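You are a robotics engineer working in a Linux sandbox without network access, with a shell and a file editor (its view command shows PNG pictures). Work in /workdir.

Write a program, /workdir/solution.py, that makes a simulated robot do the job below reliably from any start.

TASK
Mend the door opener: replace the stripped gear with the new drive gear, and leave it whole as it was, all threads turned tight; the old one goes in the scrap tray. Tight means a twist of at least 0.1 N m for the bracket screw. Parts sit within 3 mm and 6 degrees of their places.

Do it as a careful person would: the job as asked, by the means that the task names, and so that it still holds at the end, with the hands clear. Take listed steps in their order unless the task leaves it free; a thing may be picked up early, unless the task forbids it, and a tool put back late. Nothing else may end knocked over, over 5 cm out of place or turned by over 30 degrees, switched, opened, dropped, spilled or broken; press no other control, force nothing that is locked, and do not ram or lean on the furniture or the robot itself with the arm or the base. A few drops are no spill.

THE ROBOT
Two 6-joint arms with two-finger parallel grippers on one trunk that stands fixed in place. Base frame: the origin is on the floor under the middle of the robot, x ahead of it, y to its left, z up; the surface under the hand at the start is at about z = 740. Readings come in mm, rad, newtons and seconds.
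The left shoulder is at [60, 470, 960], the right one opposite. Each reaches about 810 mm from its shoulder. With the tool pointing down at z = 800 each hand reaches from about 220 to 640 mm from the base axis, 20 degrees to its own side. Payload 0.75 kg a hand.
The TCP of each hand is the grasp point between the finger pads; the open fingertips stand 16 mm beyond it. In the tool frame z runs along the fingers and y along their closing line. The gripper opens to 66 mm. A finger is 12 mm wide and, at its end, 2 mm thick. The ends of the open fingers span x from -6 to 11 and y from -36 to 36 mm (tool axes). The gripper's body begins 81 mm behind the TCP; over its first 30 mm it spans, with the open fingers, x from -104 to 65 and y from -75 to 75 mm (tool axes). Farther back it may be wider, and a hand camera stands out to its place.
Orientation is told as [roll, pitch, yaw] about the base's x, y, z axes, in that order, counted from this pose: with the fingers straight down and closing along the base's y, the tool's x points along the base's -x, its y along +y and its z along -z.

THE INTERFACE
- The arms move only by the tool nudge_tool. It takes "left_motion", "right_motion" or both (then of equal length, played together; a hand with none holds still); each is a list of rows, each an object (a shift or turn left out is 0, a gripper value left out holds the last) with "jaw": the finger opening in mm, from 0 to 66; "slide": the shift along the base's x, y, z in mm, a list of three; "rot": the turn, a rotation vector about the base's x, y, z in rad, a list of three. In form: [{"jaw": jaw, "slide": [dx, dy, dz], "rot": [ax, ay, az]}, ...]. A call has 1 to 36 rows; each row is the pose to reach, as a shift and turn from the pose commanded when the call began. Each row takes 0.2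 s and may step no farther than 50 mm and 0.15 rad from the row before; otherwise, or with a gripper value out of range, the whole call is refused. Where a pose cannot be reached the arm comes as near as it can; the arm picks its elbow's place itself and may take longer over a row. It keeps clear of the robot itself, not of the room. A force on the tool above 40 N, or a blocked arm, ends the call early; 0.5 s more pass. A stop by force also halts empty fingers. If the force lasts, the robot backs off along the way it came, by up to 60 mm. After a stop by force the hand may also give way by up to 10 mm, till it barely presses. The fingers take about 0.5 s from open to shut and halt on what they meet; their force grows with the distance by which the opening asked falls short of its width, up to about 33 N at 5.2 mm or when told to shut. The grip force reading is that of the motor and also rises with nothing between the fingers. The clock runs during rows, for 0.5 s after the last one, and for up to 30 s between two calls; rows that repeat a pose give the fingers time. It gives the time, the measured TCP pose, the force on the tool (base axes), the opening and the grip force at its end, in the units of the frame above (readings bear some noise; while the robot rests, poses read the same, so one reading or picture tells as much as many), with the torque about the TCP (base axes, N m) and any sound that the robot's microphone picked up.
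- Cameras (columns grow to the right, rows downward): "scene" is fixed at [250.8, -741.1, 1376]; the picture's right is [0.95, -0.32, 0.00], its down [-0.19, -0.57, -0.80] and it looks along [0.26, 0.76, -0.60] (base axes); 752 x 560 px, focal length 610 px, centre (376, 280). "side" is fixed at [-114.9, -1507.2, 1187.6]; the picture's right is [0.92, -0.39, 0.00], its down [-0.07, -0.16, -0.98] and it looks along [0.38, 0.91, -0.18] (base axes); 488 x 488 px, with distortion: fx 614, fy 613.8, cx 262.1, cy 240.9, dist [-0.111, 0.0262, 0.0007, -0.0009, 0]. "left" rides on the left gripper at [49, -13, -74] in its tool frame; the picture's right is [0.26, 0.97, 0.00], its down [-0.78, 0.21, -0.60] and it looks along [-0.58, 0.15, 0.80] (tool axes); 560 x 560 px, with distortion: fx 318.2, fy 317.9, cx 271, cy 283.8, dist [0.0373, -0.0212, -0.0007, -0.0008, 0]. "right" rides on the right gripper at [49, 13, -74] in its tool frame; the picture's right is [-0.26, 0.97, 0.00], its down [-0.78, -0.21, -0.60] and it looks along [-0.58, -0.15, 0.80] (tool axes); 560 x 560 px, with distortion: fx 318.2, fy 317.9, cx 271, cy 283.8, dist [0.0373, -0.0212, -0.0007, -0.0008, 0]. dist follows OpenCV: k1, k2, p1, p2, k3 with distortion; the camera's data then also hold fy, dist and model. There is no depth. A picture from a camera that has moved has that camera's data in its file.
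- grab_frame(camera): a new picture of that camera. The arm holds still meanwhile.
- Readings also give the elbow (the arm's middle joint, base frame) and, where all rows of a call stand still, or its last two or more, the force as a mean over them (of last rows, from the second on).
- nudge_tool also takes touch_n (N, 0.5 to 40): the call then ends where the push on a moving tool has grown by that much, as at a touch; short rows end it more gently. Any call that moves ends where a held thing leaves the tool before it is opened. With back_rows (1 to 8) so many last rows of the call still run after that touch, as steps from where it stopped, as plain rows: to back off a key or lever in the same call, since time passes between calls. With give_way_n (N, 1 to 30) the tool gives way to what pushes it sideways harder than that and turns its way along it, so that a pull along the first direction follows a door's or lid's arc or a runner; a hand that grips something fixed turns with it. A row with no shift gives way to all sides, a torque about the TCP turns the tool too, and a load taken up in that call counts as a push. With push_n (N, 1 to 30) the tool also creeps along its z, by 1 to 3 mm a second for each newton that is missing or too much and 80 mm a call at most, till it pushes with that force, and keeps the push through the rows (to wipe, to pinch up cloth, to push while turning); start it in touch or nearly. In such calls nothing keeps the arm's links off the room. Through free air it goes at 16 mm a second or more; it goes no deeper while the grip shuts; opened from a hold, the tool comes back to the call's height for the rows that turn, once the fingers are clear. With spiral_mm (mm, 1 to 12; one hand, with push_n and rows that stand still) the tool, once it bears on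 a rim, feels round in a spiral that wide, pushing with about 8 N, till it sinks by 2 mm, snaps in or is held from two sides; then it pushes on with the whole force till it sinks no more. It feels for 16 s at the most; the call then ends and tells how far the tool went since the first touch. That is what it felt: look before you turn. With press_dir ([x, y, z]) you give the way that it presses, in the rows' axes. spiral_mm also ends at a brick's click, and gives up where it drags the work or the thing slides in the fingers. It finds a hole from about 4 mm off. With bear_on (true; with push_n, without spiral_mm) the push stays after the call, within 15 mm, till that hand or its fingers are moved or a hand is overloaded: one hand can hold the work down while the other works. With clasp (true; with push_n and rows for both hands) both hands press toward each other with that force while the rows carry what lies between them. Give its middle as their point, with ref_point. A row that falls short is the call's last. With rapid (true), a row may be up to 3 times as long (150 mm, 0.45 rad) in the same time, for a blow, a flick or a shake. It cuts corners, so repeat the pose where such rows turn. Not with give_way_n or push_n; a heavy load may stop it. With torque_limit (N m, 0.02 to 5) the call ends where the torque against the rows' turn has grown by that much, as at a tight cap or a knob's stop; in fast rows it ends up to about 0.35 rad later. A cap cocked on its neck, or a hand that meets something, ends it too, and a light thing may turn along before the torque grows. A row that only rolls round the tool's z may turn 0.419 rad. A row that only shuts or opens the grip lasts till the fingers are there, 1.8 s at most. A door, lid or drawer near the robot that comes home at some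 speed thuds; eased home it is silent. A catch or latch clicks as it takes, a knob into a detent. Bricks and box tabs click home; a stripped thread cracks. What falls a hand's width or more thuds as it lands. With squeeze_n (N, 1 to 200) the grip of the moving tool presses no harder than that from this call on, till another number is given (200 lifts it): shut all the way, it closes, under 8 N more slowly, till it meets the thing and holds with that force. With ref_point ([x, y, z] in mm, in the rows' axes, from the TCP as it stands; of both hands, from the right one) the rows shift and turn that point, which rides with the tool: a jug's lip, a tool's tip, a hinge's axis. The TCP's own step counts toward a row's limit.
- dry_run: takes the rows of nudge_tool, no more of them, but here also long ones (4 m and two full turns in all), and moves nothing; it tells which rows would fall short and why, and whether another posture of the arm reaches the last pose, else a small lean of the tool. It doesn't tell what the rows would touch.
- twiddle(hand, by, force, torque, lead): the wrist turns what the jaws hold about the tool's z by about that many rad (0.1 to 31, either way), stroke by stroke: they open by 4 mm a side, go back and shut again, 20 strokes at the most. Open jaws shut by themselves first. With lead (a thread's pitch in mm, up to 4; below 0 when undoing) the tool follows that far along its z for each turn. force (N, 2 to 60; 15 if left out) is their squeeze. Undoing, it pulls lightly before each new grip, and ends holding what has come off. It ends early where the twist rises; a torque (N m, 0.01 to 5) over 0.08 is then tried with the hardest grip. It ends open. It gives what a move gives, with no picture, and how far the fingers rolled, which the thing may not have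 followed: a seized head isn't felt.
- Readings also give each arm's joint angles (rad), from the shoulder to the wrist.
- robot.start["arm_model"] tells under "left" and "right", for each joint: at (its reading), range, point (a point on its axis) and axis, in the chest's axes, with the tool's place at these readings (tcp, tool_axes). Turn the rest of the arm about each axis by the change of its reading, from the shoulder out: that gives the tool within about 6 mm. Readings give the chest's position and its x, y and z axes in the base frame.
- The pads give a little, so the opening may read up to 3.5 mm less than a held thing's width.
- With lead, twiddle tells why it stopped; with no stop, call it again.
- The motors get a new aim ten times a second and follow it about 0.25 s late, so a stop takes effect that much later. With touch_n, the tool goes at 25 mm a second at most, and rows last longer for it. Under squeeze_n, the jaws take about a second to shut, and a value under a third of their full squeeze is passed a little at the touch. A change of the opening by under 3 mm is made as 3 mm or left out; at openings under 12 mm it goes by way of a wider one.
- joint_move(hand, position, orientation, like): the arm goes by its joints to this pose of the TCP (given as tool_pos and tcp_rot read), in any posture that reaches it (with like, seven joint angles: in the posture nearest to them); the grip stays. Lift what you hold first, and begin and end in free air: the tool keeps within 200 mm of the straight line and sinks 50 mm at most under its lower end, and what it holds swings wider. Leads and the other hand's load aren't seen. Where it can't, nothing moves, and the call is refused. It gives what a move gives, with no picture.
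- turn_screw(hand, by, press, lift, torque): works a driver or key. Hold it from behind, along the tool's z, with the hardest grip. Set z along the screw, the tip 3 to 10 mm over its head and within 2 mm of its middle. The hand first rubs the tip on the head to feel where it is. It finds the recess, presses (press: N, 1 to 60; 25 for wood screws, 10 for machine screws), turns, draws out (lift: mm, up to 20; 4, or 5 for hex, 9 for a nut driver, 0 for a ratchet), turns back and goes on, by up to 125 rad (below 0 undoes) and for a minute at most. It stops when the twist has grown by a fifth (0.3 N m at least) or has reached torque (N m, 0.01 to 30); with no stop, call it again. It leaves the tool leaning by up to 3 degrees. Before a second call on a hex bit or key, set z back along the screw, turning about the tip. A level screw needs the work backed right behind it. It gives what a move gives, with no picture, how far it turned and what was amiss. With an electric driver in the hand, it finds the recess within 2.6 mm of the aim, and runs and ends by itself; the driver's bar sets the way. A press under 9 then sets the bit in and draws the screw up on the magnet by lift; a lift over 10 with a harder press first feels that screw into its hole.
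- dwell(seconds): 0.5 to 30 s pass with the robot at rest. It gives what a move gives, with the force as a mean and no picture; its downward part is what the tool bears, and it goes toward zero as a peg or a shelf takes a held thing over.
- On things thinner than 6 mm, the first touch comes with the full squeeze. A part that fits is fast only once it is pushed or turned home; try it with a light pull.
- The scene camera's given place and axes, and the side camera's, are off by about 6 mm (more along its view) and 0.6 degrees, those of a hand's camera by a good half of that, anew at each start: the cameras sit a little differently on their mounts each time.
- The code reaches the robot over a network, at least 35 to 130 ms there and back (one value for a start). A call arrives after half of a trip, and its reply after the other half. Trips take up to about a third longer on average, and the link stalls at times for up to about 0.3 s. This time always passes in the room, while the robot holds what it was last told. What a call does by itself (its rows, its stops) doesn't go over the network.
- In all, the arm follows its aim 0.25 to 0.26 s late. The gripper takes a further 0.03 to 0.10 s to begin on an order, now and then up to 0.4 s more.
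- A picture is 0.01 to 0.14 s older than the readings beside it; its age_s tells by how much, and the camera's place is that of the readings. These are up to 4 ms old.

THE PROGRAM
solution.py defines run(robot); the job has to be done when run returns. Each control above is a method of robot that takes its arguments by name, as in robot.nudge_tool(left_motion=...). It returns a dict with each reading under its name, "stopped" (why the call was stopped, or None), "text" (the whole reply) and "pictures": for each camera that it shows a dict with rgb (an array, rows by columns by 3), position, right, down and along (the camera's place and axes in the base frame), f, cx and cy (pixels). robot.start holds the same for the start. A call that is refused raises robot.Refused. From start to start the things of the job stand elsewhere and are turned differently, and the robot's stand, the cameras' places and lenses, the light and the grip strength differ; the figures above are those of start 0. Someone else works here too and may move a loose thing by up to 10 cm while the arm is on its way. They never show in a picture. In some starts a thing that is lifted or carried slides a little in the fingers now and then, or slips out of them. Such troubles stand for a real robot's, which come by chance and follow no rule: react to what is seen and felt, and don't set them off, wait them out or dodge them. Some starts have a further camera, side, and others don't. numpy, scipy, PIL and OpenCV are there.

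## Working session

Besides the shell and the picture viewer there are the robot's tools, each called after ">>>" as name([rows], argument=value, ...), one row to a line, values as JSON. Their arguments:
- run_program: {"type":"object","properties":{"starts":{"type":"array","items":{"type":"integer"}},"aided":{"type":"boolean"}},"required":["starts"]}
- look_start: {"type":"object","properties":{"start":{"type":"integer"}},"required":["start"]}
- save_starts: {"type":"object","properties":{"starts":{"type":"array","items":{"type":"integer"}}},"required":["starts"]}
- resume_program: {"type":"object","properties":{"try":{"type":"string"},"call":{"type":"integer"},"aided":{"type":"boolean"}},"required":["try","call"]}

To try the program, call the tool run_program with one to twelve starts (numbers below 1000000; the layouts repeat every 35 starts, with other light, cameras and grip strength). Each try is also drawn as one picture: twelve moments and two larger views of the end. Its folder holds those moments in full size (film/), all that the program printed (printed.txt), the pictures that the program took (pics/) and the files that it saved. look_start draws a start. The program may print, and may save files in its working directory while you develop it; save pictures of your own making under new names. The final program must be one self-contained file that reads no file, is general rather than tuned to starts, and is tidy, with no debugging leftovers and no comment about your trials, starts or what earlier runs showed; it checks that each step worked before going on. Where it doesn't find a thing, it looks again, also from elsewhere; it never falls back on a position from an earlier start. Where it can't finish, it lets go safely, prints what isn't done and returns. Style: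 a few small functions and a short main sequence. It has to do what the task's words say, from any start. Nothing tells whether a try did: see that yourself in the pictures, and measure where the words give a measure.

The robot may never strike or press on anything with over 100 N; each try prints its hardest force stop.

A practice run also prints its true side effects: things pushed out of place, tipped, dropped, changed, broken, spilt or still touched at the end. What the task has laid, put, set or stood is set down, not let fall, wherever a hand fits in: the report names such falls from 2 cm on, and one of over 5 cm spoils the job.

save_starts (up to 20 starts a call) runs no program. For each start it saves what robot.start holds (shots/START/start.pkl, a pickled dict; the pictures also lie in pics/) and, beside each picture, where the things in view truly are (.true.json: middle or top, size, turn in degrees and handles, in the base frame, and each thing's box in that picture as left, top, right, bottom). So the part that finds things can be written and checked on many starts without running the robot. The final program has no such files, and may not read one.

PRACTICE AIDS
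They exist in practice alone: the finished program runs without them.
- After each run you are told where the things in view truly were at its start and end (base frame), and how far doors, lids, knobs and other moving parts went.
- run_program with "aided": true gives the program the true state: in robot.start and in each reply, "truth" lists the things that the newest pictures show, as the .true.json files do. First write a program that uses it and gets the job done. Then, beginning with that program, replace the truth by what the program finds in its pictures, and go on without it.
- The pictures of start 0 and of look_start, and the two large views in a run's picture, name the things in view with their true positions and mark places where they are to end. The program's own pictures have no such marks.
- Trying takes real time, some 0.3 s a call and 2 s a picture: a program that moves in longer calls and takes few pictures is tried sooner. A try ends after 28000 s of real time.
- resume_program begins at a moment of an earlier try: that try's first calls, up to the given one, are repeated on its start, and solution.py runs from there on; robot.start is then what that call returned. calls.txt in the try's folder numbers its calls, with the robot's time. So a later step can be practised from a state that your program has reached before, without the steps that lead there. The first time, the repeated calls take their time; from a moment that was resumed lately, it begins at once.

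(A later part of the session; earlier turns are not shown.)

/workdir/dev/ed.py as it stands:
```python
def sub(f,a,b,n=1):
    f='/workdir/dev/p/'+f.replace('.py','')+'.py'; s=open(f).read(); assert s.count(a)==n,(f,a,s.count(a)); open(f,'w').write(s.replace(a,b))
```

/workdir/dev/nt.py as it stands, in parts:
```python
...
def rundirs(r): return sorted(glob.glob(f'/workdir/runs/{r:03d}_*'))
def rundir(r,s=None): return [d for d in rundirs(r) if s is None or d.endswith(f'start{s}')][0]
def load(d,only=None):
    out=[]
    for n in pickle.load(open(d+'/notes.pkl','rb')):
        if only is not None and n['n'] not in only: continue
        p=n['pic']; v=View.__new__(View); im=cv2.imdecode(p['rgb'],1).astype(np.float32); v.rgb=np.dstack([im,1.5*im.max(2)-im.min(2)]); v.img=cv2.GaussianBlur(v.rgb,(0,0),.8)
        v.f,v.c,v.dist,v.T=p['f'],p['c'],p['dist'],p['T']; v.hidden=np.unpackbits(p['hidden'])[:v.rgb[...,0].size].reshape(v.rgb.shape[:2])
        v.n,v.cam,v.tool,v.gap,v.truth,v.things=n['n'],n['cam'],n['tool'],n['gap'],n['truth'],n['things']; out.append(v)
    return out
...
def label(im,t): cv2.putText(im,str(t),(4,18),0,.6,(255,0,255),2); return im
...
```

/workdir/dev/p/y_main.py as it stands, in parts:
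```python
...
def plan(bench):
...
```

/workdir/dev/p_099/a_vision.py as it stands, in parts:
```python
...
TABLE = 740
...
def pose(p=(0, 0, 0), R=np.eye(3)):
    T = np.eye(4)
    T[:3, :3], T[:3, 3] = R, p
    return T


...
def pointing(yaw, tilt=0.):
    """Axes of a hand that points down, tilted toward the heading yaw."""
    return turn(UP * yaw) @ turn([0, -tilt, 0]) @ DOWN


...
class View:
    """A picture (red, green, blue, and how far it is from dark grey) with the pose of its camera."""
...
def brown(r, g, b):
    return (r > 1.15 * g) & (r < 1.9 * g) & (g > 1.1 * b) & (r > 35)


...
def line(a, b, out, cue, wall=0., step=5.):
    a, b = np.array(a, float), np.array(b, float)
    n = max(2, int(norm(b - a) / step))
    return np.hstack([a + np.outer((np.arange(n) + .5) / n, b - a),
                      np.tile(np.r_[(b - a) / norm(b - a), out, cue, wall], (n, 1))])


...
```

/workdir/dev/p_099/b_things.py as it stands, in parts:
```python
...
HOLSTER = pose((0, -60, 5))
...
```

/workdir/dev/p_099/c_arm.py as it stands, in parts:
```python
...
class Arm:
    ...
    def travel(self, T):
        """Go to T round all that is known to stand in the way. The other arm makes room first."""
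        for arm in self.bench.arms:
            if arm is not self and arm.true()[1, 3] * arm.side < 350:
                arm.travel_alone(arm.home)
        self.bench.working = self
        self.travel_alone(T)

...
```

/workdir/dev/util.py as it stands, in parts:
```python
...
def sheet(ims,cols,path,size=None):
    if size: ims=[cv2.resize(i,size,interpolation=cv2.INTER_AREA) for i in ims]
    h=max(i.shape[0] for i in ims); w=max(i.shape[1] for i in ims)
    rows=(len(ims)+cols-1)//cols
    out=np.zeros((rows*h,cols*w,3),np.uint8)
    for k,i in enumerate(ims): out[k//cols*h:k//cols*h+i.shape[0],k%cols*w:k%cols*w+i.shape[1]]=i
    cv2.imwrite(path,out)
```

```bash
cd /workdir/dev; cat p/c_arm.py
```

```text
# ---------------------------------------------------------------- the arms

TIPS = np.array([3.5, 0, 16])
FINGERS = np.array([(2, 28, 8, 9), (2, -28, 8, 9), (2, 0, 8, 9), (0, 38, -30, 22), (0, -38, -30, 22)], float)
BODY = np.array([(0, 50, -85, 28), (0, -50, -85, 28), (47, 0, -84, 25), (-80, 0, -105, 28), (-45, 0, -110, 28),
                 (0, 0, -135, 45), (0, 0, -195, 42)], float)


def finger_outline(gap):
    parts = []
    for s in (-1, 1):
        near, far = np.array([8.9, s * (gap / 2 + 1.3), 16]), np.array([-1.2, s * gap / 2, 16])
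        back, flank = np.array([-14.7, s * 4.1, -40]), np.array([4., s * 9.05, -20])
        parts += [line(far + [1, 0, 0], far + [9, 0, 0], (0, -s, 0), -LIGHT, 0, .5),
                  line(far + .05 * back, far + .9 * back, (0, -s, 0), -LIGHT, 0, 2.5),
                  line(near + .1 * flank, near + .8 * flank, (1, 0, .5), -LIGHT, 0, 1.6)]
    return np.vstack(parts)


def finger_bulk(gap, side):
    corners = np.array([(-1.2, 0, 16), (8.9, 0, 16), (8.9, 1.5, 16), (-27, 7, -55), (17, 7, -55), (18, 24, -30),
                        (-20, 40, -45)])
    return (corners + [0, gap / 2, 0]) * [1, side, 1]


class Arm:
    """An arm's model, that model's errors as learnt from pictures, and the arm's moves."""
    JOINTS = [0, 1, 3, 4, 5, 6]
    FRICTION = np.array([.003, .015, .003, .002, .002, .002])
    SLACK = np.array([0, 0, .35, .4, .8, 0])  # the share of a joint's lag that it makes up once the arm moves
    REACH, LOWEST = 592, 1.2

    def __init__(self, bench, name):
        self.bench, self.name, self.side = bench, name, 1 if name == 'left' else -1
        model, chest = bench.now['arm_model'][name], np.array(bench.now['chest position'])
        self.zero, axes, points = (np.array(model[key])[self.JOINTS] for key in ('at', 'axis', 'point'))
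        self.axes, self.points = axes / norm(axes, axis=1)[:, None], points + chest
        self.rest = pose(model['tcp'] + chest, turn(turn_of(np.transpose(model['tool_axes']))))
        self.shoulder = self.points[1]
        self.picture = bench.now['pictures'][name]
        self.mount = inv(self.reading()) @ View(self.picture).T
        self.bias, self.doubt = np.zeros(9), spread(.02, .04, .04, .06, .05, .02, 10, 10, 4)
        self.sag, self.seen_at = np.array([0, .018, .006, 0, 0, 0]), self.joints()
        self.aim, self.load = None, None
        self.home = pose((300, 400 * self.side, 1060), pointing(0))

    def get(self, key):
        return np.array(self.bench.now[f'{self.name}_{key}'])

    def joints(self):
        return self.get('joint angles')[self.JOINTS]

    def wrist(self):
        return self.joints()[5] * np.sign(self.axes[5] @ self.rest[:3, 2])

    def reading(self):
        return pose(self.get('tool_pos'), Rotation.from_euler('xyz', self.get('tcp_rot')).as_matrix() @ DOWN)

    def forward(self, q):
        """The model's tool pose and Jacobian at the joint angles q."""
        T, axes, points = np.eye(4), [], []
        for axis, point, R in zip(self.axes, self.points, turn(self.axes * (q - self.zero)[:, None])):
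            axes.append(T[:3, :3] @ axis)
            points.append(apply(T, point))
            T = T @ pose(point - R @ point, R)
        T = T @ self.rest
        return T, np.vstack([np.cross(axes, T[:3, 3] - points).T, np.transpose(axes)])

    def reading_at(self, q):
        return self.forward(q)[0] @ inv(self.forward(self.joints())[0]) @ self.reading()

    @staticmethod
    def without(J, joint, gap):
        """The turns of the other joints that close the gap; the tool's lean gives way."""
        weight = np.array([1, 1, 1, 30, 30, 30.])
        return np.linalg.lstsq(np.delete(J, joint, 1) * weight[:, None], gap * weight, rcond=None)[0]

    def joints_at(self, reading, q):
        T = reading @ inv(self.reading()) @ self.forward(self.joints())[0]
        for _ in range(60):
            now, J = self.forward(q)
            d = np.linalg.solve(J, gap_to(now, T))
            if q[2] + d[2] < .1:
                d = np.insert(self.without(J, 2, gap_to(now, T) - J[:, 2] * (.1 - q[2])), 2, .1 - q[2])
            q = q + d / max(1., abs(d).max() / .3)
            if abs(d).max() < 1e-5:
                break
        return q

    def true(self, q=None):
        """Where the tool really is at the joint readings q."""
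        return pose(self.bias[6:]) @ self.reading_at((self.joints() if q is None else q) + self.bias[:6])

    def solve(self, T, q, shoulder=None):
        """Joint readings near q for the true pose T, if need be with the shoulder's angle given."""
        q = self.joints_at(pose(-self.bias[6:]) @ T, q + self.bias[:6]) - self.bias[:6]
        if shoulder is not None or q[1] > self.LOWEST:
            q[1] = shoulder or self.LOWEST
            for _ in range(4):
                q += np.insert(self.without(self.forward(q + self.bias[:6])[1], 1, gap_to(self.true(q), T)), 1, 0)
        return q

    # seeing

    def calibrate(self, least):
        """Correct the camera's mount from the outline of the fingers."""
        view, E = View(self.bench.picture(self.name), self.mount), finger_outline(self.get('finger_gap'))
        doubt = spread(5, 5, 5, .005, .005, .005)
        T, good, _ = best_fit(fit(view, E, np.eye(4), PINCH, doubt, pose(p), (7, 5, 3, 2, 2), 4)
                              for p in itertools.product(range(-10, 11, 4), repeat=3))
        say('calibrate', self.name, T[:3, 3], good)  #D
        if good > least:
            self.mount = inv(T) @ self.mount
        return good > least

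    def masked(self, tool, load):
        """The last picture as a view from this pose of the tool, less what the fingers and the load hide."""
        view = View(self.picture, tool @ self.mount)
        for side in (-1, 1):
            view = view.without(apply(tool, finger_bulk(self.get('finger_gap'), side)))
        return view.without(apply(tool @ load.held, load.hull)) if load else view

    def view(self, of_load=False):
        """A new picture. Where it shows the opener, that corrects the arm's model."""
        self.picture, where = self.bench.picture(self.name), self.bench.opener.T
        view = self.masked(self.true(), self.load)
        blur = np.inf if where is None else self.locate(view, self.bench.landmarks(), where)
        view = self.masked(self.true(), None if of_load else self.load)
        view.located, view.sharp = blur < np.inf, blur < 1.2
        self.bench.note(self, view)  #D
        return view

    def locate(self, view, E, where):
        """Correct the model from the outline E, known to stand at where. Gives the doubt left about the hand."""
        q, tool = self.joints(), self.true()
        drift = .0005 + abs(q - self.seen_at)[[0, 1, 2, 2, 2, 5]] * [.012, .012, .012, .012, .012, .0024]
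        doubt = self.doubt + spread(*drift, .2, .2, .2)
        H = np.hstack([self.forward(q + self.bias[:6])[1], np.eye(6)[:, :3]])
        S = H @ doubt @ H.T + spread(.1, .1, .1, .001, .001, .001)
        guesses = sweep(view, E, where, 60, 3, 4) if np.trace(S[:3, :3]) > 16 else []
        T, good, left = best_fit(fit(view, E, where, tool[:3, 3], S, guess) for guess in guesses + [where])
        target, gain = where @ inv(T) @ tool, doubt @ H.T @ inv(S)
        say('  locate', self.name, gap_to(tool, target)[:3], np.degrees(gap_to(tool, target)[3:]), good, np.sqrt(np.diag(left))[:3])  #D
        if good < min(.42 + norm(gap_to(tool, target) * np.repeat([.015, 8], 3)), .75):
            return np.inf
        for _ in range(3):
            self.bias = self.bias + gain @ gap_to(self.true(), target)
        self.doubt, self.seen_at = doubt - gain @ (S - left) @ gain.T, q
        return np.sqrt(np.diag(left)[:2].max())

    # planning

    def stretch(self, T):
        """From the shoulder to the wrist."""
        return T[:3, 3] - 200 * T[:3, 2] - self.shoulder

    def elbow(self, T):
        """From the shoulder to the elbow."""
        v = self.stretch(T)
        rise = UP - v * v[2] / (v @ v)
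        return v / 2 + rise / norm(rise) * np.sqrt(max(303 ** 2 - v @ v / 4, 0))

    def crook(self, T):
        """How far the hand is bent in from the forearm's line. A straight wrist is hard to steer."""
        v = self.stretch(T)
        return ((v - self.elbow(T)) / 303 - T[:3, 2])[:2] @ v[:2] / norm(v[:2])

    def twist(self, T):
        """The hand's yaw, counted from the arm's own heading."""
        return heading(turn(-UP * heading(self.stretch(T))) @ np.cross(T[:3, 1], UP))

    def between(self, A, B, shares):
        """Poses on the straight way from A to B, turning the way that the wrist can."""
        yaw = UP * (self.twist(B) - self.twist(A) + heading(self.stretch(B)) - heading(self.stretch(A)))
        rest = turn_of(turn(-yaw) @ B[:3, :3] @ A[:3, :3].T)
        return [pose(A[:3, 3] * (1 - s) + B[:3, 3] * s, turn(yaw * s) @ turn(rest * s) @ A[:3, :3]) for s in shares]

    def within_reach(self, T, spare=12):
        v = self.stretch(T)
        excess = 1 - np.sqrt((self.REACH - spare) ** 2 - v[2] ** 2) / norm(v[:2])
        return pose(-max(excess, 0) * v * [1, 1, 0]) @ T

    def clearance(self, T, whole=True):
        """How far the forearm and the hand stay from all things; if whole, also the fingers and their load."""
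        balls = np.vstack([BODY, FINGERS]) if whole else BODY
        if whole and self.load:
            margin = np.full(len(self.load.bulk), self.load.askew * max(self.load.patch) / 4)
            balls = np.vstack([balls, np.c_[apply(self.load.held, self.load.bulk), margin]])
        P = np.vstack([apply(T, balls[:, :3]), self.shoulder + np.linspace(self.stretch(T), self.elbow(T), 7)])
        return (self.bench.distance(P, self.load) - np.r_[balls[:, 3], np.full(7, 32)]).min()

    def room(self, T, whole=True):
        return min(self.clearance(T, whole), 3 * (self.REACH - norm(self.stretch(T))), norm(T[:2, 3]) - 215)

    def over(self, T, least=30):
        """The lowest pose above T from which the hand can move sideways."""
        return next((raised(T, h) for h in range(least, 220, 5) if self.clearance(raised(T, h)) > 10), raised(T, least))

    def route(self, A, B):
        """The lowest clear way from A to B. It may be as tight as an end is, but only close to that end."""
        def lift(T):
            enough = min(15, *(room - 1 + .25 * norm((T - P)[:2, 3]) for P, room in ends))
            heights = np.arange(0, max(1120 - T[2, 3], 1), 8)
            return next((h for h in heights if self.clearance(self.within_reach(raised(T, h))) > enough), heights[-1])

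        ends, d = [(T, self.clearance(T)) for T in (A, B)], gap_to(A, self.between(A, B, [.5])[0])
        poses = self.between(A, B, np.linspace(0, 1, 3 + int(norm(d[:3]) / 7 + norm(d[3:]) / .08)))
        lifts, corners = maximum_filter1d([lift(T) for T in poses], 3), [0]
        while corners[-1] < len(poses) - 1:
            rises = lifts[corners[-1] + 1:] - lifts[corners[-1]]
            corners.append(len(poses) - 1 - np.argmax((rises / np.arange(1, len(rises) + 1))[::-1]))
        say('  route', self.name, A[:3, 3].round(), [raised(poses[k], lifts[k])[:3, 3].round() for k in corners if lifts[k]], B[:3, 3].round())  #D
        return [self.within_reach(raised(poses[k], lifts[k])) for k in corners if lifts[k]] + [B]

    # moving

    def sync(self):
        """Command the pose that the arm is in, so that the commanded pose is known."""
        self.aim = self.reading_at(self.joints() - self.sag)
        self.bench.call('joint_move', hand=self.name, position=self.aim[:3, 3].tolist(),
                        orientation=Rotation.from_matrix(self.aim[:3, :3] @ DOWN).as_euler('xyz').tolist(),
                        like=np.insert(self.joints(), 2, 0).tolist())

    def send(self, steps, jaw=None, **options):
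        """Play shifts and turns from the commanded pose. Tells whether they ran to their end."""
        grip = {} if jaw is None else {'jaw': jaw}
        rows = [dict(slide=d[:3].tolist(), rot=d[3:].tolist(), **grip) for d in steps]
        reply = self.bench.call('nudge_tool', **{self.name + '_motion': rows}, **options)
        stopped = reply['stopped'] or 'out of reach' in reply['text']
        self.aim = moved(self.aim, steps[-1])
        if stopped:
            say('STOPPED', stopped, self.true()[:3, 3], self.get('finger_gap'))  #D
            self.sync()
        return not stopped

    def go(self, T, step=25., stiff=False, free=True, bear=0.):
        """Move straight to the true pose T, leading each joint by its sag and friction, and the shoulder by bear."""
        start, now = self.joints(), self.true()
        half = self.between(now, T, [.5])[0]
        bend = abs(self.solve(T, start)[2] - start[2])
        n = 1 + int(max(norm(gap_to(now, T)[:3]) / step, norm(gap_to(now, half)[3:]) / .055, bend / .06))
        shares = np.r_[.5, 1:n, n - .3, n - .08, n] / n if n > 1 else [1]
        aims, q, way = [], start, np.zeros(6)
        for P in self.between(now, T, shares):
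            last, q = q, self.solve(P, q, start[1] if stiff else None)
            way = np.clip(way + (q - last) / .004, -1, 1)
            aims.append(self.reading_at(q - self.sag + self.FRICTION * way + [0, bear, 0, 0, 0, 0]))
        if not self.follow(aims + aims[-1:]):
            return False
        if free:
            off = self.joints() - self.joints_at(self.aim, self.joints())
            slid = (abs(way) == 1) & ((self.joints() - start) * way > .005)
            stuck = np.clip(self.sag, off - self.FRICTION, off + self.FRICTION)
            seen = np.where(slid, off + self.FRICTION * way, stuck)
            self.sag = self.sag + .3 * (seen - self.sag)
        return True

    def follow(self, aims):
        d = gap_to(self.aim, aims[0])
        n = int(max(norm(d[:3]) / 45, norm(d[3:]) / .14)) + 1
        aims = [moved(self.aim, d * k / n) for k in range(1, n)] + aims
        return all(self.send([gap_to(self.aim, A) for A in aims[k:k + 24]]) for k in range(0, len(aims), 24))

    def settle(self, T, tolerance=1., tries=3):
        for _ in range(tries):
            d = gap_to(self.true(), T)
            if norm(d[:3] * [1, 1, .6]) > tolerance or norm(d[3:]) > .025:
                self.go(T, stiff=abs(self.solve(T, self.joints())[1] - self.joints()[1]) < .015)

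    def travel(self, T):
        """Go to T round all that is known to stand in the way. The other arm makes room first."""
        for arm in self.bench.arms:
            if arm is not self and arm.true()[1, 3] * arm.side < 350:
                arm.travel_alone(arm.home)
        self.bench.working = self
        self.travel_alone(T)

    def travel_alone(self, T):
        for stop in self.route(self.true(), T):
            if not self.go(stop, 25 if self.load else 35):
                raise Missed(f'the {self.name} arm was stopped on its way')

    def roll(self, angle, sink=0):
        """Bear down by sink and turn the hand, while the wrist keeps the fingertips in place."""
        steps, wrist = [], apply(self.aim, (0, 0, -200))
        for a in np.linspace(0, angle, int(abs(angle) / .4) + 2):
            T = self.aim @ level((0, 0, 0), a)
            swing = np.cross(apply(T, TIPS) - wrist, apply(self.aim, TIPS) - wrist) / 216 ** 2
            steps.append(gap_to(self.aim, raised(about(wrist, swing) @ T, -sink)))
        self.send(steps)

    def jaw(self, gap, rows=2, **options):
        return self.send([np.zeros(6)] * rows, gap, **options)

    def holds(self):
        return self.get('finger_gap') > self.load.width - 6

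    def check_grip(self):
        if not self.holds():
            raise Missed(f'the {self.load.name} is not in the hand')

    def land(self, point, goal, clear, depth, tolerance=.5):
        """Sink by the shoulder alone while the wrist steers a point of the hand over the goal.

        The point stays clear above the goal until it is centred; then it is led to that depth below it.
        An early touch ends the move.
        """
        for left in range(20, -1, -1):
            q, tool, step = self.joints(), self.true(), np.zeros(6)
            J, aim = self.forward(q + self.bias[:6])[1], self.joints_at(self.aim, q)
            J = J[:3] + np.cross(J[3:].T, tool[:3, :3] @ point).T
            miss = goal - apply(tool, point) + np.r_[J[:2] @ (self.SLACK * (q - aim - self.sag)), 0]
            say('    land', -miss)  #D
            centred = bool(not left or norm(miss[:2]) < tolerance and -miss[2] < clear + 1.5)
            step[1] = (miss[2] - depth if centred else np.clip(miss[2] + clear, -4, 0)) / J[2, 1]
            step[3:5] = np.linalg.solve(J[:2, 3:5], miss[:2] - .7 * J[:2, 1] * step[1] if centred else .8 * miss[:2])
            self.follow([self.reading_at(aim + step * share) for share in (.25, .5, .75) * centred + (1, 1, 1)])
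            if self.load:
                self.check_grip()
            if centred or self.get('ft_force')[2] > 16:
                say('    landed', apply(self.true(), point) - goal, self.get('ft_force'), 20 - left)  #D
                return

    def rock(self, width):
        y = self.true()[:3, 1]
        self.send([np.r_[width * (np.cross(y, UP) * np.sin(a) + .4 * y * np.sin(2 * a)),
                         self.load.play * (UP * np.sin(2 * a) + .3 * y * np.sin(3 * a))]
                   for a in np.linspace(0, 2 * np.pi, 17)[1:]])

    def ease(self, T, way, rocks=6):
        """Go up (way 1) or down to T in short steps, and rock the load where it binds. Tells whether it got there."""
        stalls, left = 0, way * (T - self.true())[2, 3]
        while left > 4.5 and stalls <= rocks and self.holds():
            self.go(raised(T, -way * max(left - 14, -3)), 5, free=False)
            say('   ease', gap_to(T, self.true())[:3], self.get('ft_force'))  #D
            if way * (T - self.true())[2, 3] > max(left - 4, 4.5):
                stalls += 1
                if stalls <= rocks:
                    self.rock(2 + .7 * stalls)
                    say('    rock', gap_to(T, self.true())[:3], self.get('ft_force'))  #D
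            left = way * (T - self.true())[2, 3]
        self.check_grip()
        return left < 4.5

    def seek(self, T):
        """Push the load lightly down to T, feeling round for the way where it bears on a rim. Gives the way left."""
        stalls, left = 0, np.inf
        while left > 4.5 and stalls < 3 and self.get('finger_gap') > self.load.width - 2.5:
            self.bench.call('nudge_tool', **{self.name + '_motion': [{}, {}]}, push_n=6, spiral_mm=5,
                            press_dir=[0, 0, -1])
            say('   seek', gap_to(T, self.true())[:3], self.get('ft_force'), str(self.bench.now['stopped'])[29:90], self.bench.now.get('heard'))  #D
            self.sync()
            self.check_grip()
            left, was = (self.true() - T)[2, 3], left
            stalls += left > was - 4
        return left

    def press(self, T, force):
        """Push down in small steps until the tool bears that force, something snaps home, or it is well below T."""
        for _ in range(force):
            if self.get('ft_force')[2] > force or 'snap' in self.bench.heard or (T - self.true())[2, 3] > 4:
                break
            self.send([np.r_[-3 * UP, 0, 0, 0]])
```

```bash
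cd /workdir/dev; cat > q8.py <<'E'
from nt import *
r,s=int(sys.argv[1]),int(sys.argv[2])
vs=load(rundir(r,s))[:int(sys.argv[3]) if len(sys.argv)>3 else 5]
ims=[]
for v in vs:
    P=v.plan(TABLE); im=np.ascontiguousarray(np.moveaxis(P,0,-1)[...,::-1].astype(np.uint8))
    m=cv2.morphologyEx(brown(*P).astype(np.uint8), cv2.MORPH_CLOSE, np.ones((7, 7)))
    cv2.drawContours(im,cv2.findContours(m,cv2.RETR_LIST,cv2.CHAIN_APPROX_NONE)[0],-1,(0,255,0),1)
    for x in (200,250,300): im[::4,(x-150)//2]=(255,0,255)
    ims.append(label(np.ascontiguousarray(im[::-1]),f'{v.n}{v.cam}'))
sheet(ims,5,'a.png')
E
ls /workdir/runs | awk -F_ '{print $1}' | uniq -c | tail -30; ls /workdir/runs | grep -E '^(098|095|093)' | tr '\n' ' '; python3 q8.py 98 $(ls /workdir/runs | grep ^098 | head -1 | sed 's/.*start//'); cat util.py | head -40
```

```text
      1 069
      5 070
      4 071
     12 072
      1 076
      6 077
      1 078
     12 079
     12 080
     12 081
     12 082
     12 083
      1 084
      1 085
      1 086
     12 087
      1 088
      1 089
      1 090
      1 091
     12 092
     12 093
      1 094
     12 095
     12 096
     12 097
     12 098
     12 099
     12 100
     11 101
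093_start431 093_start432 093_start433 093_start434 093_start435 093_start436 093_start437 093_start438 093_start439 093_start440 093_start441 093_start442 095_start443 095_start444 095_start445 095_start446 095_start448 095_start449 095_start450 095_start451 095_start452 095_start453 095_start454 095_start482 098_start1017 098_start1019 098_start1022 098_start422 098_start455 098_start456 098_start457 098_start458 098_start459 098_start460 098_start461 098_start462 import json,pickle,numpy as np,cv2
def truth(s):
    th={}
    for c in ['scene','right','left','side']:
        try:
            for t in json.load(open(f'/workdir/shots/{s}/pics/000_{c}.true.json'))['things']:
                key=t['name']
                if key in th and th[key].get('centre')!=t.get('centre'): key=key+' b'
                th.setdefault(key,t)
        except FileNotFoundError: pass
    return th
def start(s): return pickle.load(open(f'/workdir/shots/{s}/start.pkl','rb'))
def sheet(ims,cols,path,size=None):
    if size: ims=[cv2.resize(i,size,interpolation=cv2.INTER_AREA) for i in ims]
    h=max(i.shape[0] for i in ims); w=max(i.shape[1] for i in ims)
    rows=(len(ims)+cols-1)//cols
    out=np.zeros((rows*h,cols*w,3),np.uint8)
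    for k,i in enumerate(ims): out[k//cols*h:k//cols*h+i.shape[0],k%cols*w:k%cols*w+i.shape[1]]=i
    cv2.imwrite(path,out)
```

View /workdir/dev/a.png

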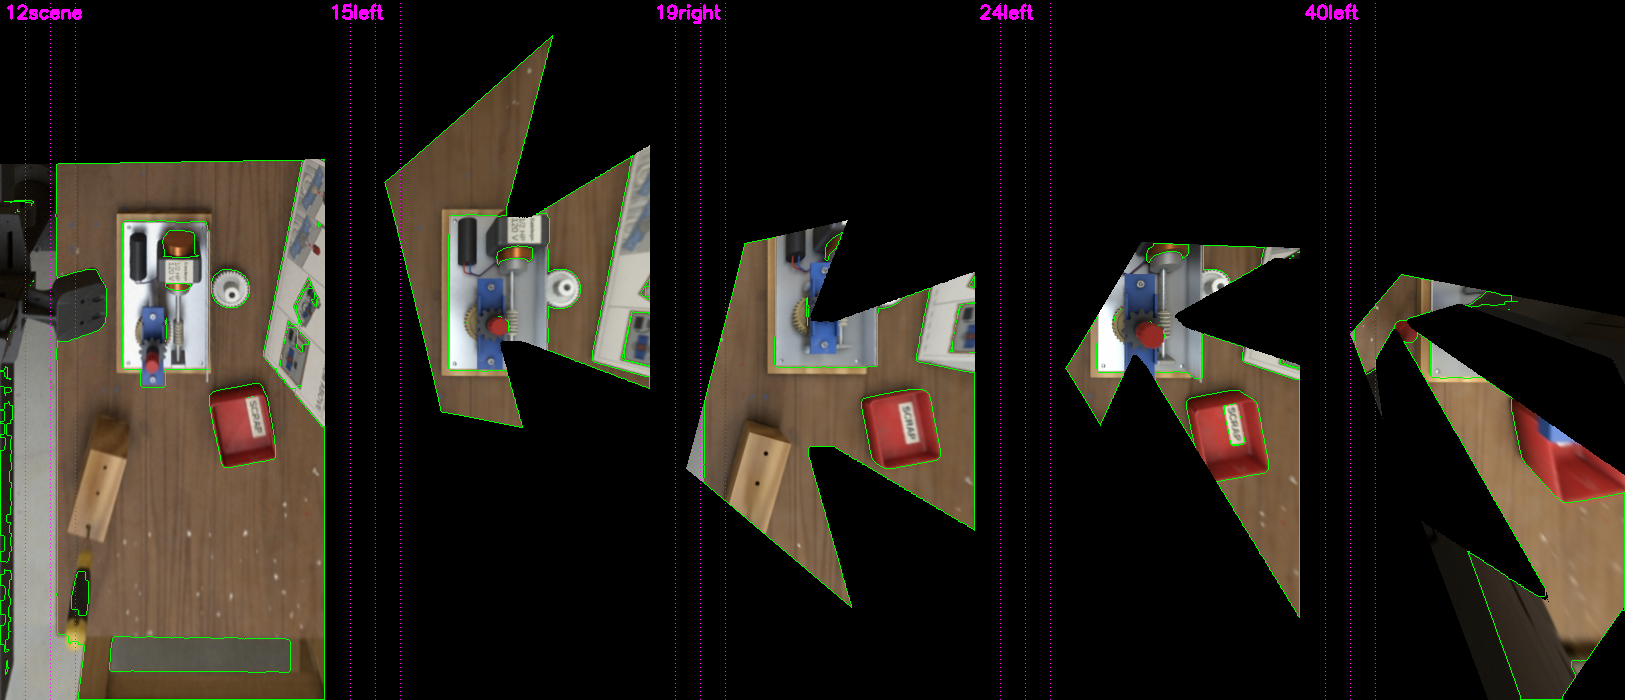

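```bash
cd /workdir/dev; cat > q9.py <<'E'
from nt import *
import json
def pic(d,cam='scene',k=1):
    f=sorted(glob.glob(f'{d}/pics/*_{cam}*.png'))[k]
    dd=json.load(open(f[:-4]+'.json')); dd['rgb']=cv2.imread(f)[...,::-1]; return dd
if __name__=='__main__':
  ims=[]
  for r in (99,100,101):
    for d in rundirs(r):
        v=View(pic(d)); P=v.plan(TABLE); im=np.ascontiguousarray(np.moveaxis(P,0,-1)[...,::-1].astype(np.uint8))
        im[::12,(260-150)//2]=(255,0,255)
        ims.append(label(np.ascontiguousarray(im[100:600,:100][::-1]),d.split('start')[1]))
  sheet(ims,18,'a.png')
E
python3 q9.py
```

```text
(no output)
```

View /workdir/dev/a.png

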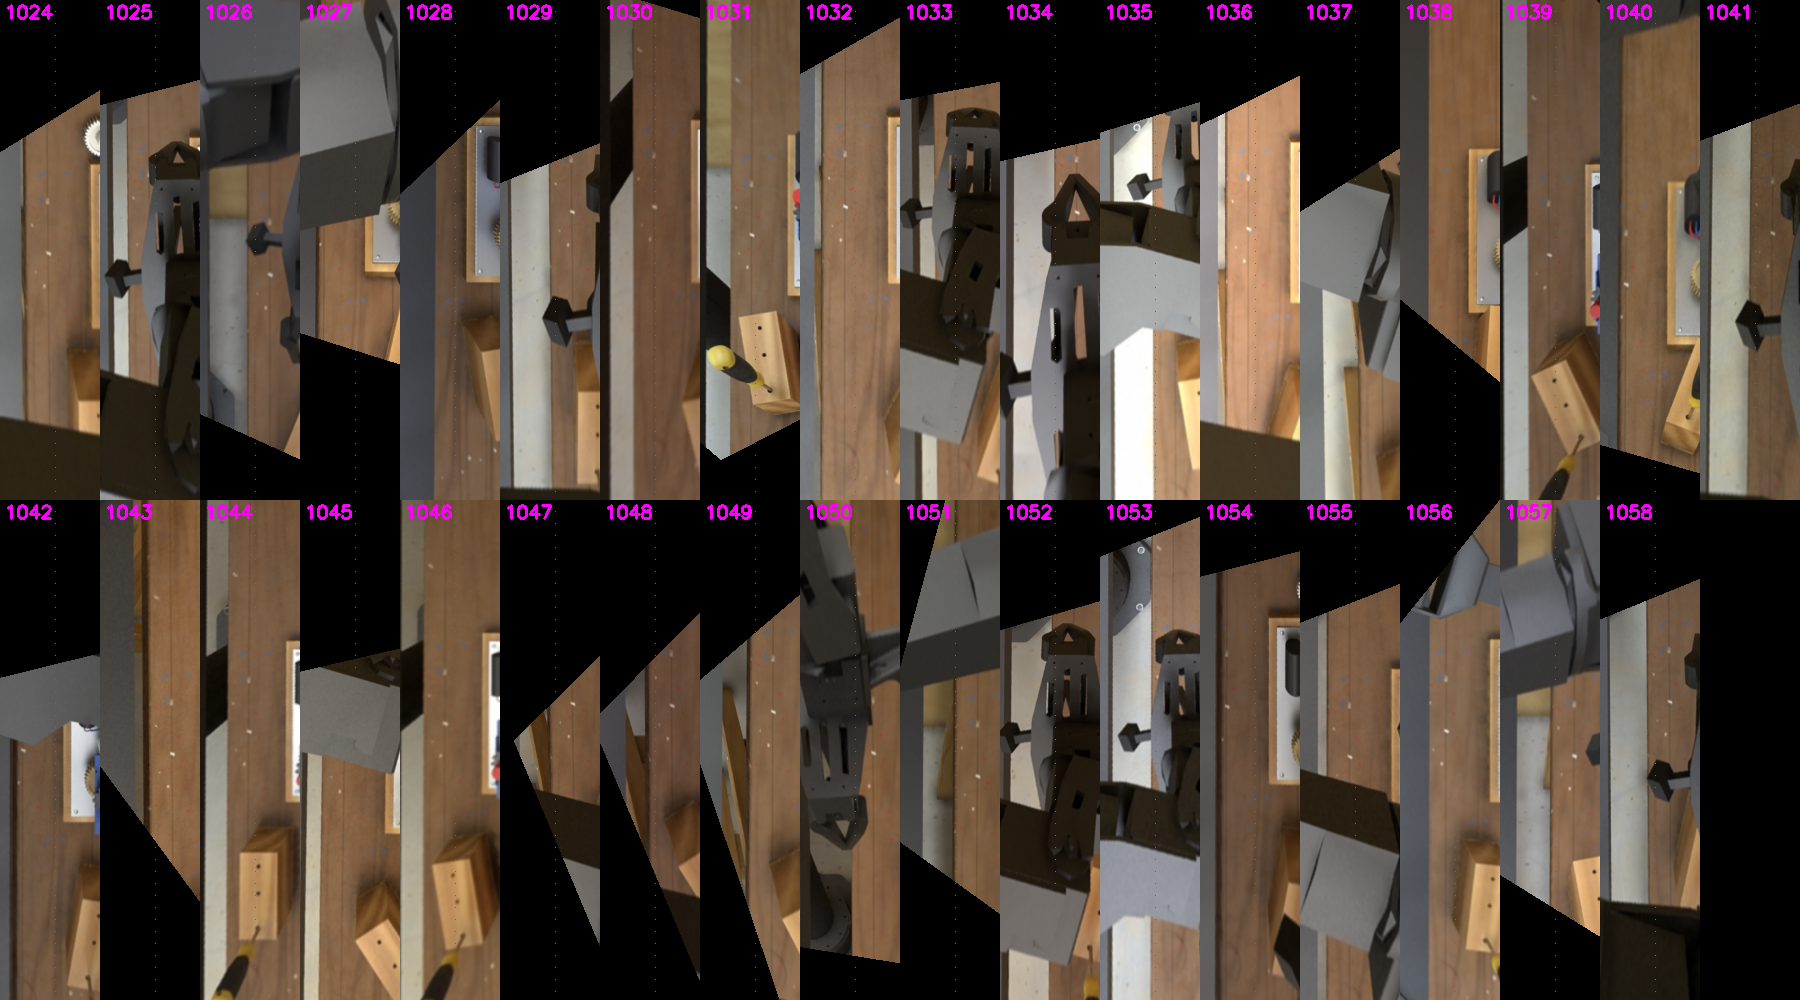

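```bash
cd /workdir/dev; cat > q10.py <<'E'
from nt import *
from q9 import pic
def profile(v):
    P=v.plan(TABLE)
    t=cv2.morphologyEx(brown(*P).astype(np.uint8), cv2.MORPH_CLOSE, np.ones((7, 7)))>0
    return P,t,(t[:,3:]&~t[:,:-3]&(P[0][:,:-3]>0)).sum(0)
if __name__=='__main__':
  ims=[]
  ds=[d for r in (99,100,101) for d in rundirs(r)]
  a=int(sys.argv[1])
  for d in ds[a:a+18]:
    for k in (0,1):
        v=View(pic(d,k=k)); P,t,b=profile(v); im=np.ascontiguousarray(np.moveaxis(P,0,-1)[...,::-1].astype(np.uint8))
        cv2.drawContours(im,cv2.findContours(t.astype(np.uint8),cv2.RETR_LIST,cv2.CHAIN_APPROX_NONE)[0],-1,(0,255,0),1)
        im=np.ascontiguousarray(im[100:600,:100][::-1])
        for x in range(98): cv2.line(im,(x+2,499),(x+2,499-int(b[x]//3)),(255,255,0))
        ims.append(label(im,d.split('start')[1]))
  sheet(ims,18,'a.png')
E
python3 q10.py 0; cp a.png b.png; python3 q10.py 18
```

```text
(no output)
```

View /workdir/dev/b.png

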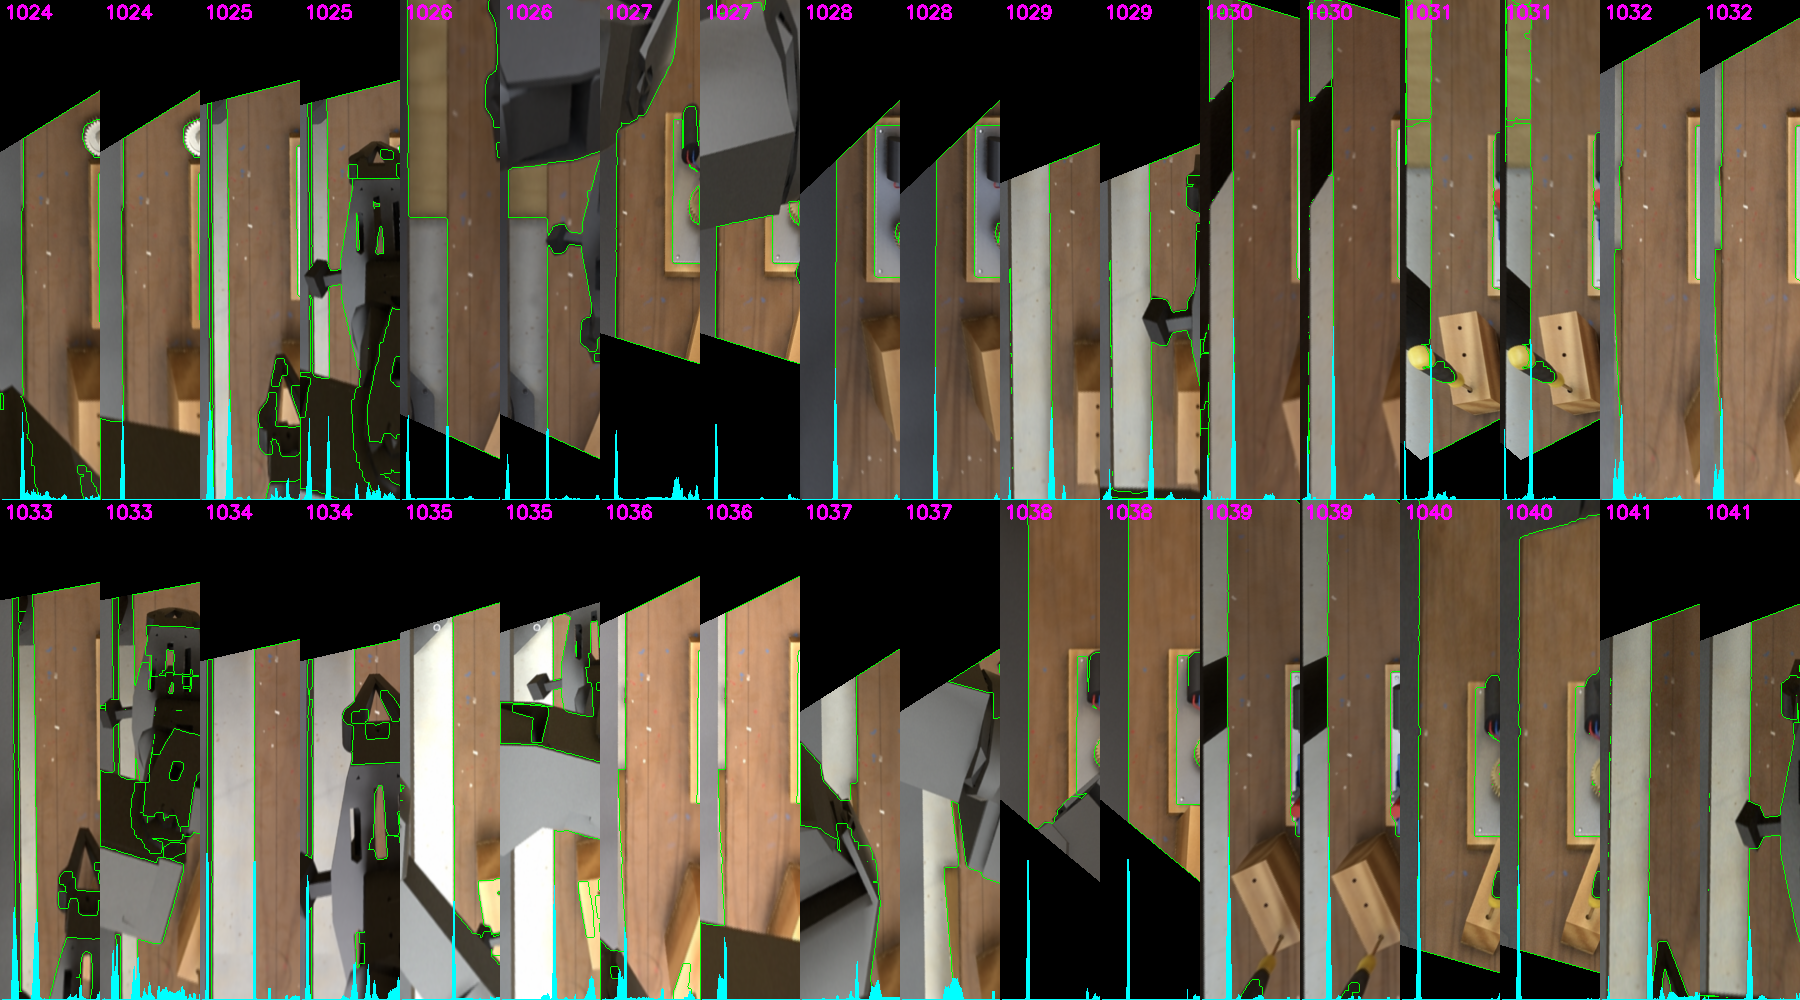

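View /workdir/dev/a.png

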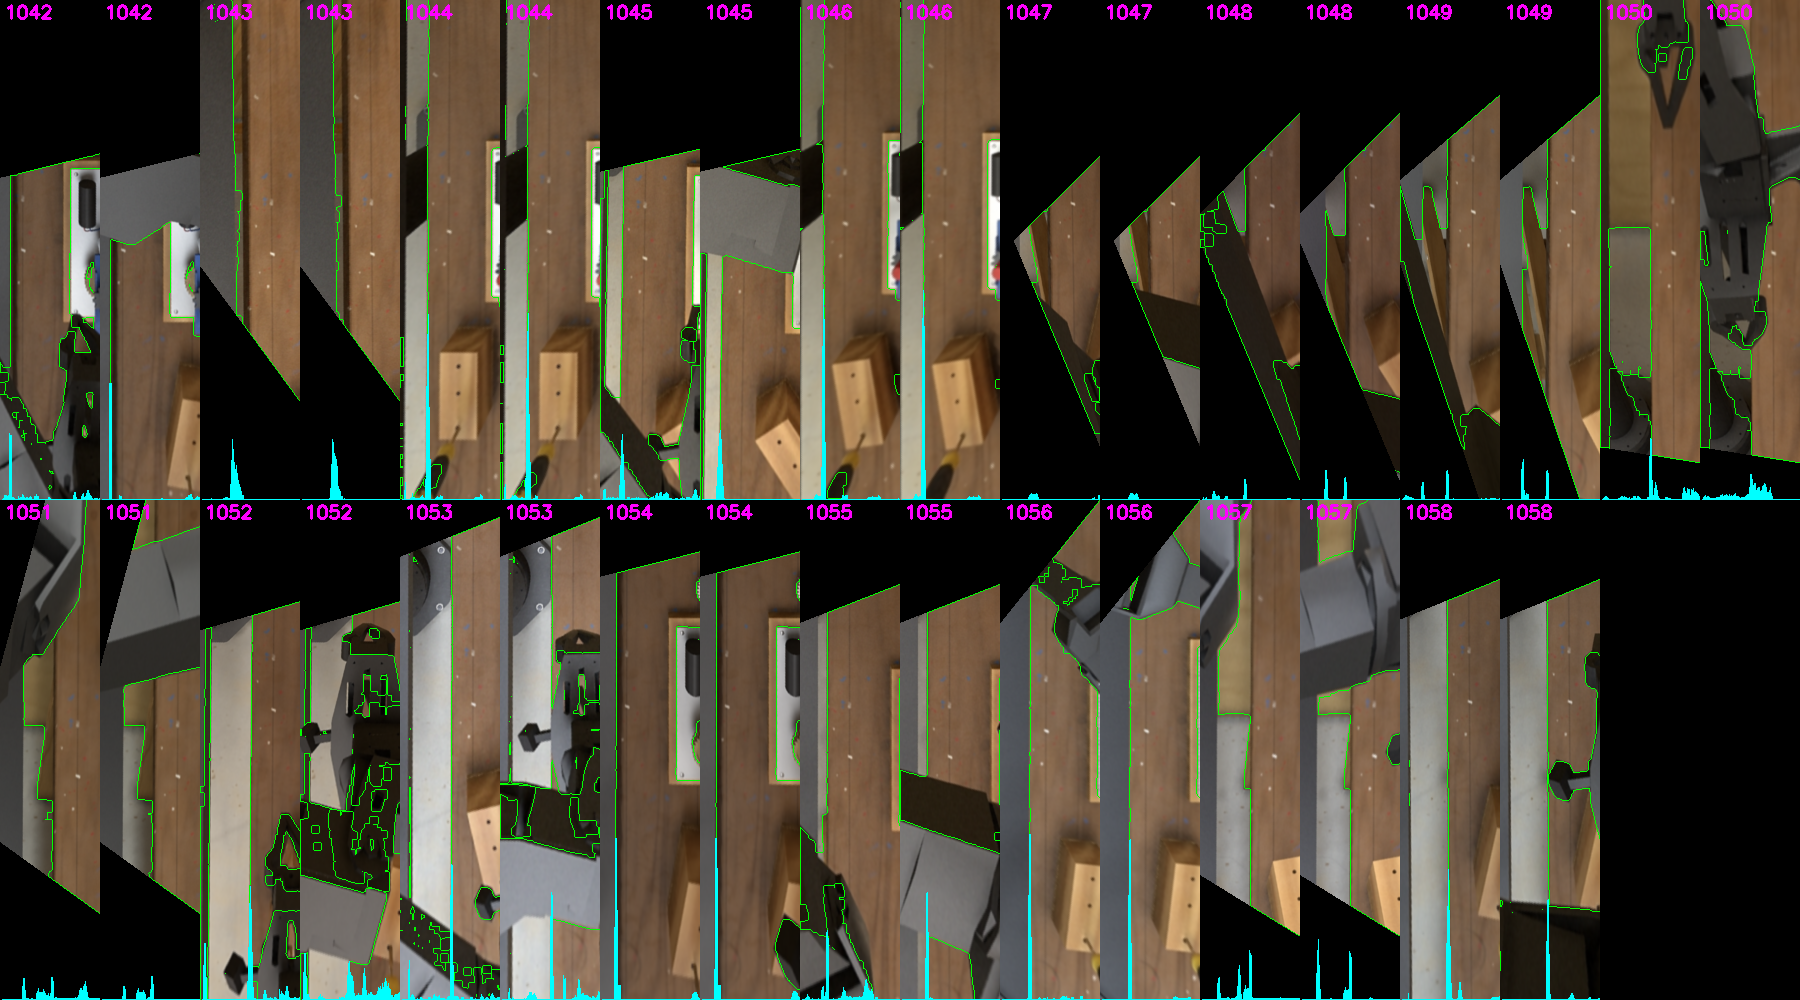

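```bash
cd /workdir/dev; cat > /tmp/e.py <<'E'
from ed import sub
sub('d_bench', '''def survey(bench):''', '''def front_edge(bench, arm):
    """The x of the table's front edge: the longest straight border of brown, as seen from right above it."""
    arm.travel(pose((300, 130 * arm.side, 1050), pointing(0, -.2)))
    view = arm.view()
    return 0


def survey(bench):''')
sub('d_bench', '''    bench.driver.T = bench.block.T @ HOLSTER''', '''    bench.driver.T = bench.block.T @ HOLSTER
    bench.front = front_edge(bench, bench.right)''')
E
cat ed.py; PYTHONPATH=. python3 /tmp/e.py; python3 mp.py last=1; tail -5 p/d_bench.py; cat mp.py
```

```text
def sub(f,a,b,n=1):
    f='/workdir/dev/p/'+f.replace('.py','')+'.py'; s=open(f).read(); assert s.count(a)==n,(f,a,s.count(a)); open(f,'w').write(s.replace(a,b))
        bench.map_table(view)
    for thing in (bench.block, bench.tray, bench.new):
        bench.find(thing, views)
    bench.driver.T = bench.block.T @ HOLSTER
    bench.front = front_edge(bench, bench.right)
"""mp.py [last=N] [from=RUN:START:STEP|cCALL] [x=extra] [final] [only=0,1,2] [drop=STEP,ROWMIN,ROWMAX,SEED,ZMIN]"""
import zlib,sys,pickle,base64,glob,re
o=dict(a.split('=') if '=' in a else (a,1) for a in sys.argv[1:]); state=None
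src='\n\n'.join(open(f).read().rstrip('\n')+'\n' for f in sorted(glob.glob('/workdir/dev/p/[a-y]_*.py')))
if 'final' in o:
    src=''.join(l for l in src.splitlines(True) if not l.rstrip().endswith('#D'))+'\n\n'+open('/workdir/dev/p/z_run.py').read()
else:
    if 'from' in o:
        r,st,k=o['from'].split(':'); d=glob.glob(f'/workdir/runs/{int(r):03d}_start{st}')[0]
        n,s=[(n,s) for n,s in pickle.load(open(d+'/states.pkl','rb')).items() if (n==int(k[1:]) if k[0]=='c' else pickle.loads(zlib.decompress(s))[0]==int(k))][0]
        state=base64.b64encode(s if k[0]!='c' and 'step' not in o else zlib.compress(pickle.dumps((int(o.get('step',-1)),*pickle.loads(zlib.decompress(s))[1:])))).decode(); print('resume',d.split('/')[-1],'call',n)
    if 'x' in o: src+='\n\n'+open(f"/workdir/dev/{o['x']}.py").read()
    src+=open('/workdir/dev/p/harness.py').read()+f"\nSTATE = {state!r}\nLAST = {o.get('last',99)}\nONLY = [{o.get('only','')}]\nDROP = [{o.get('drop','')}]\n"
open(o.get('out','/workdir/solution.py'),'w').write(src); compile(src,'s','exec')
```

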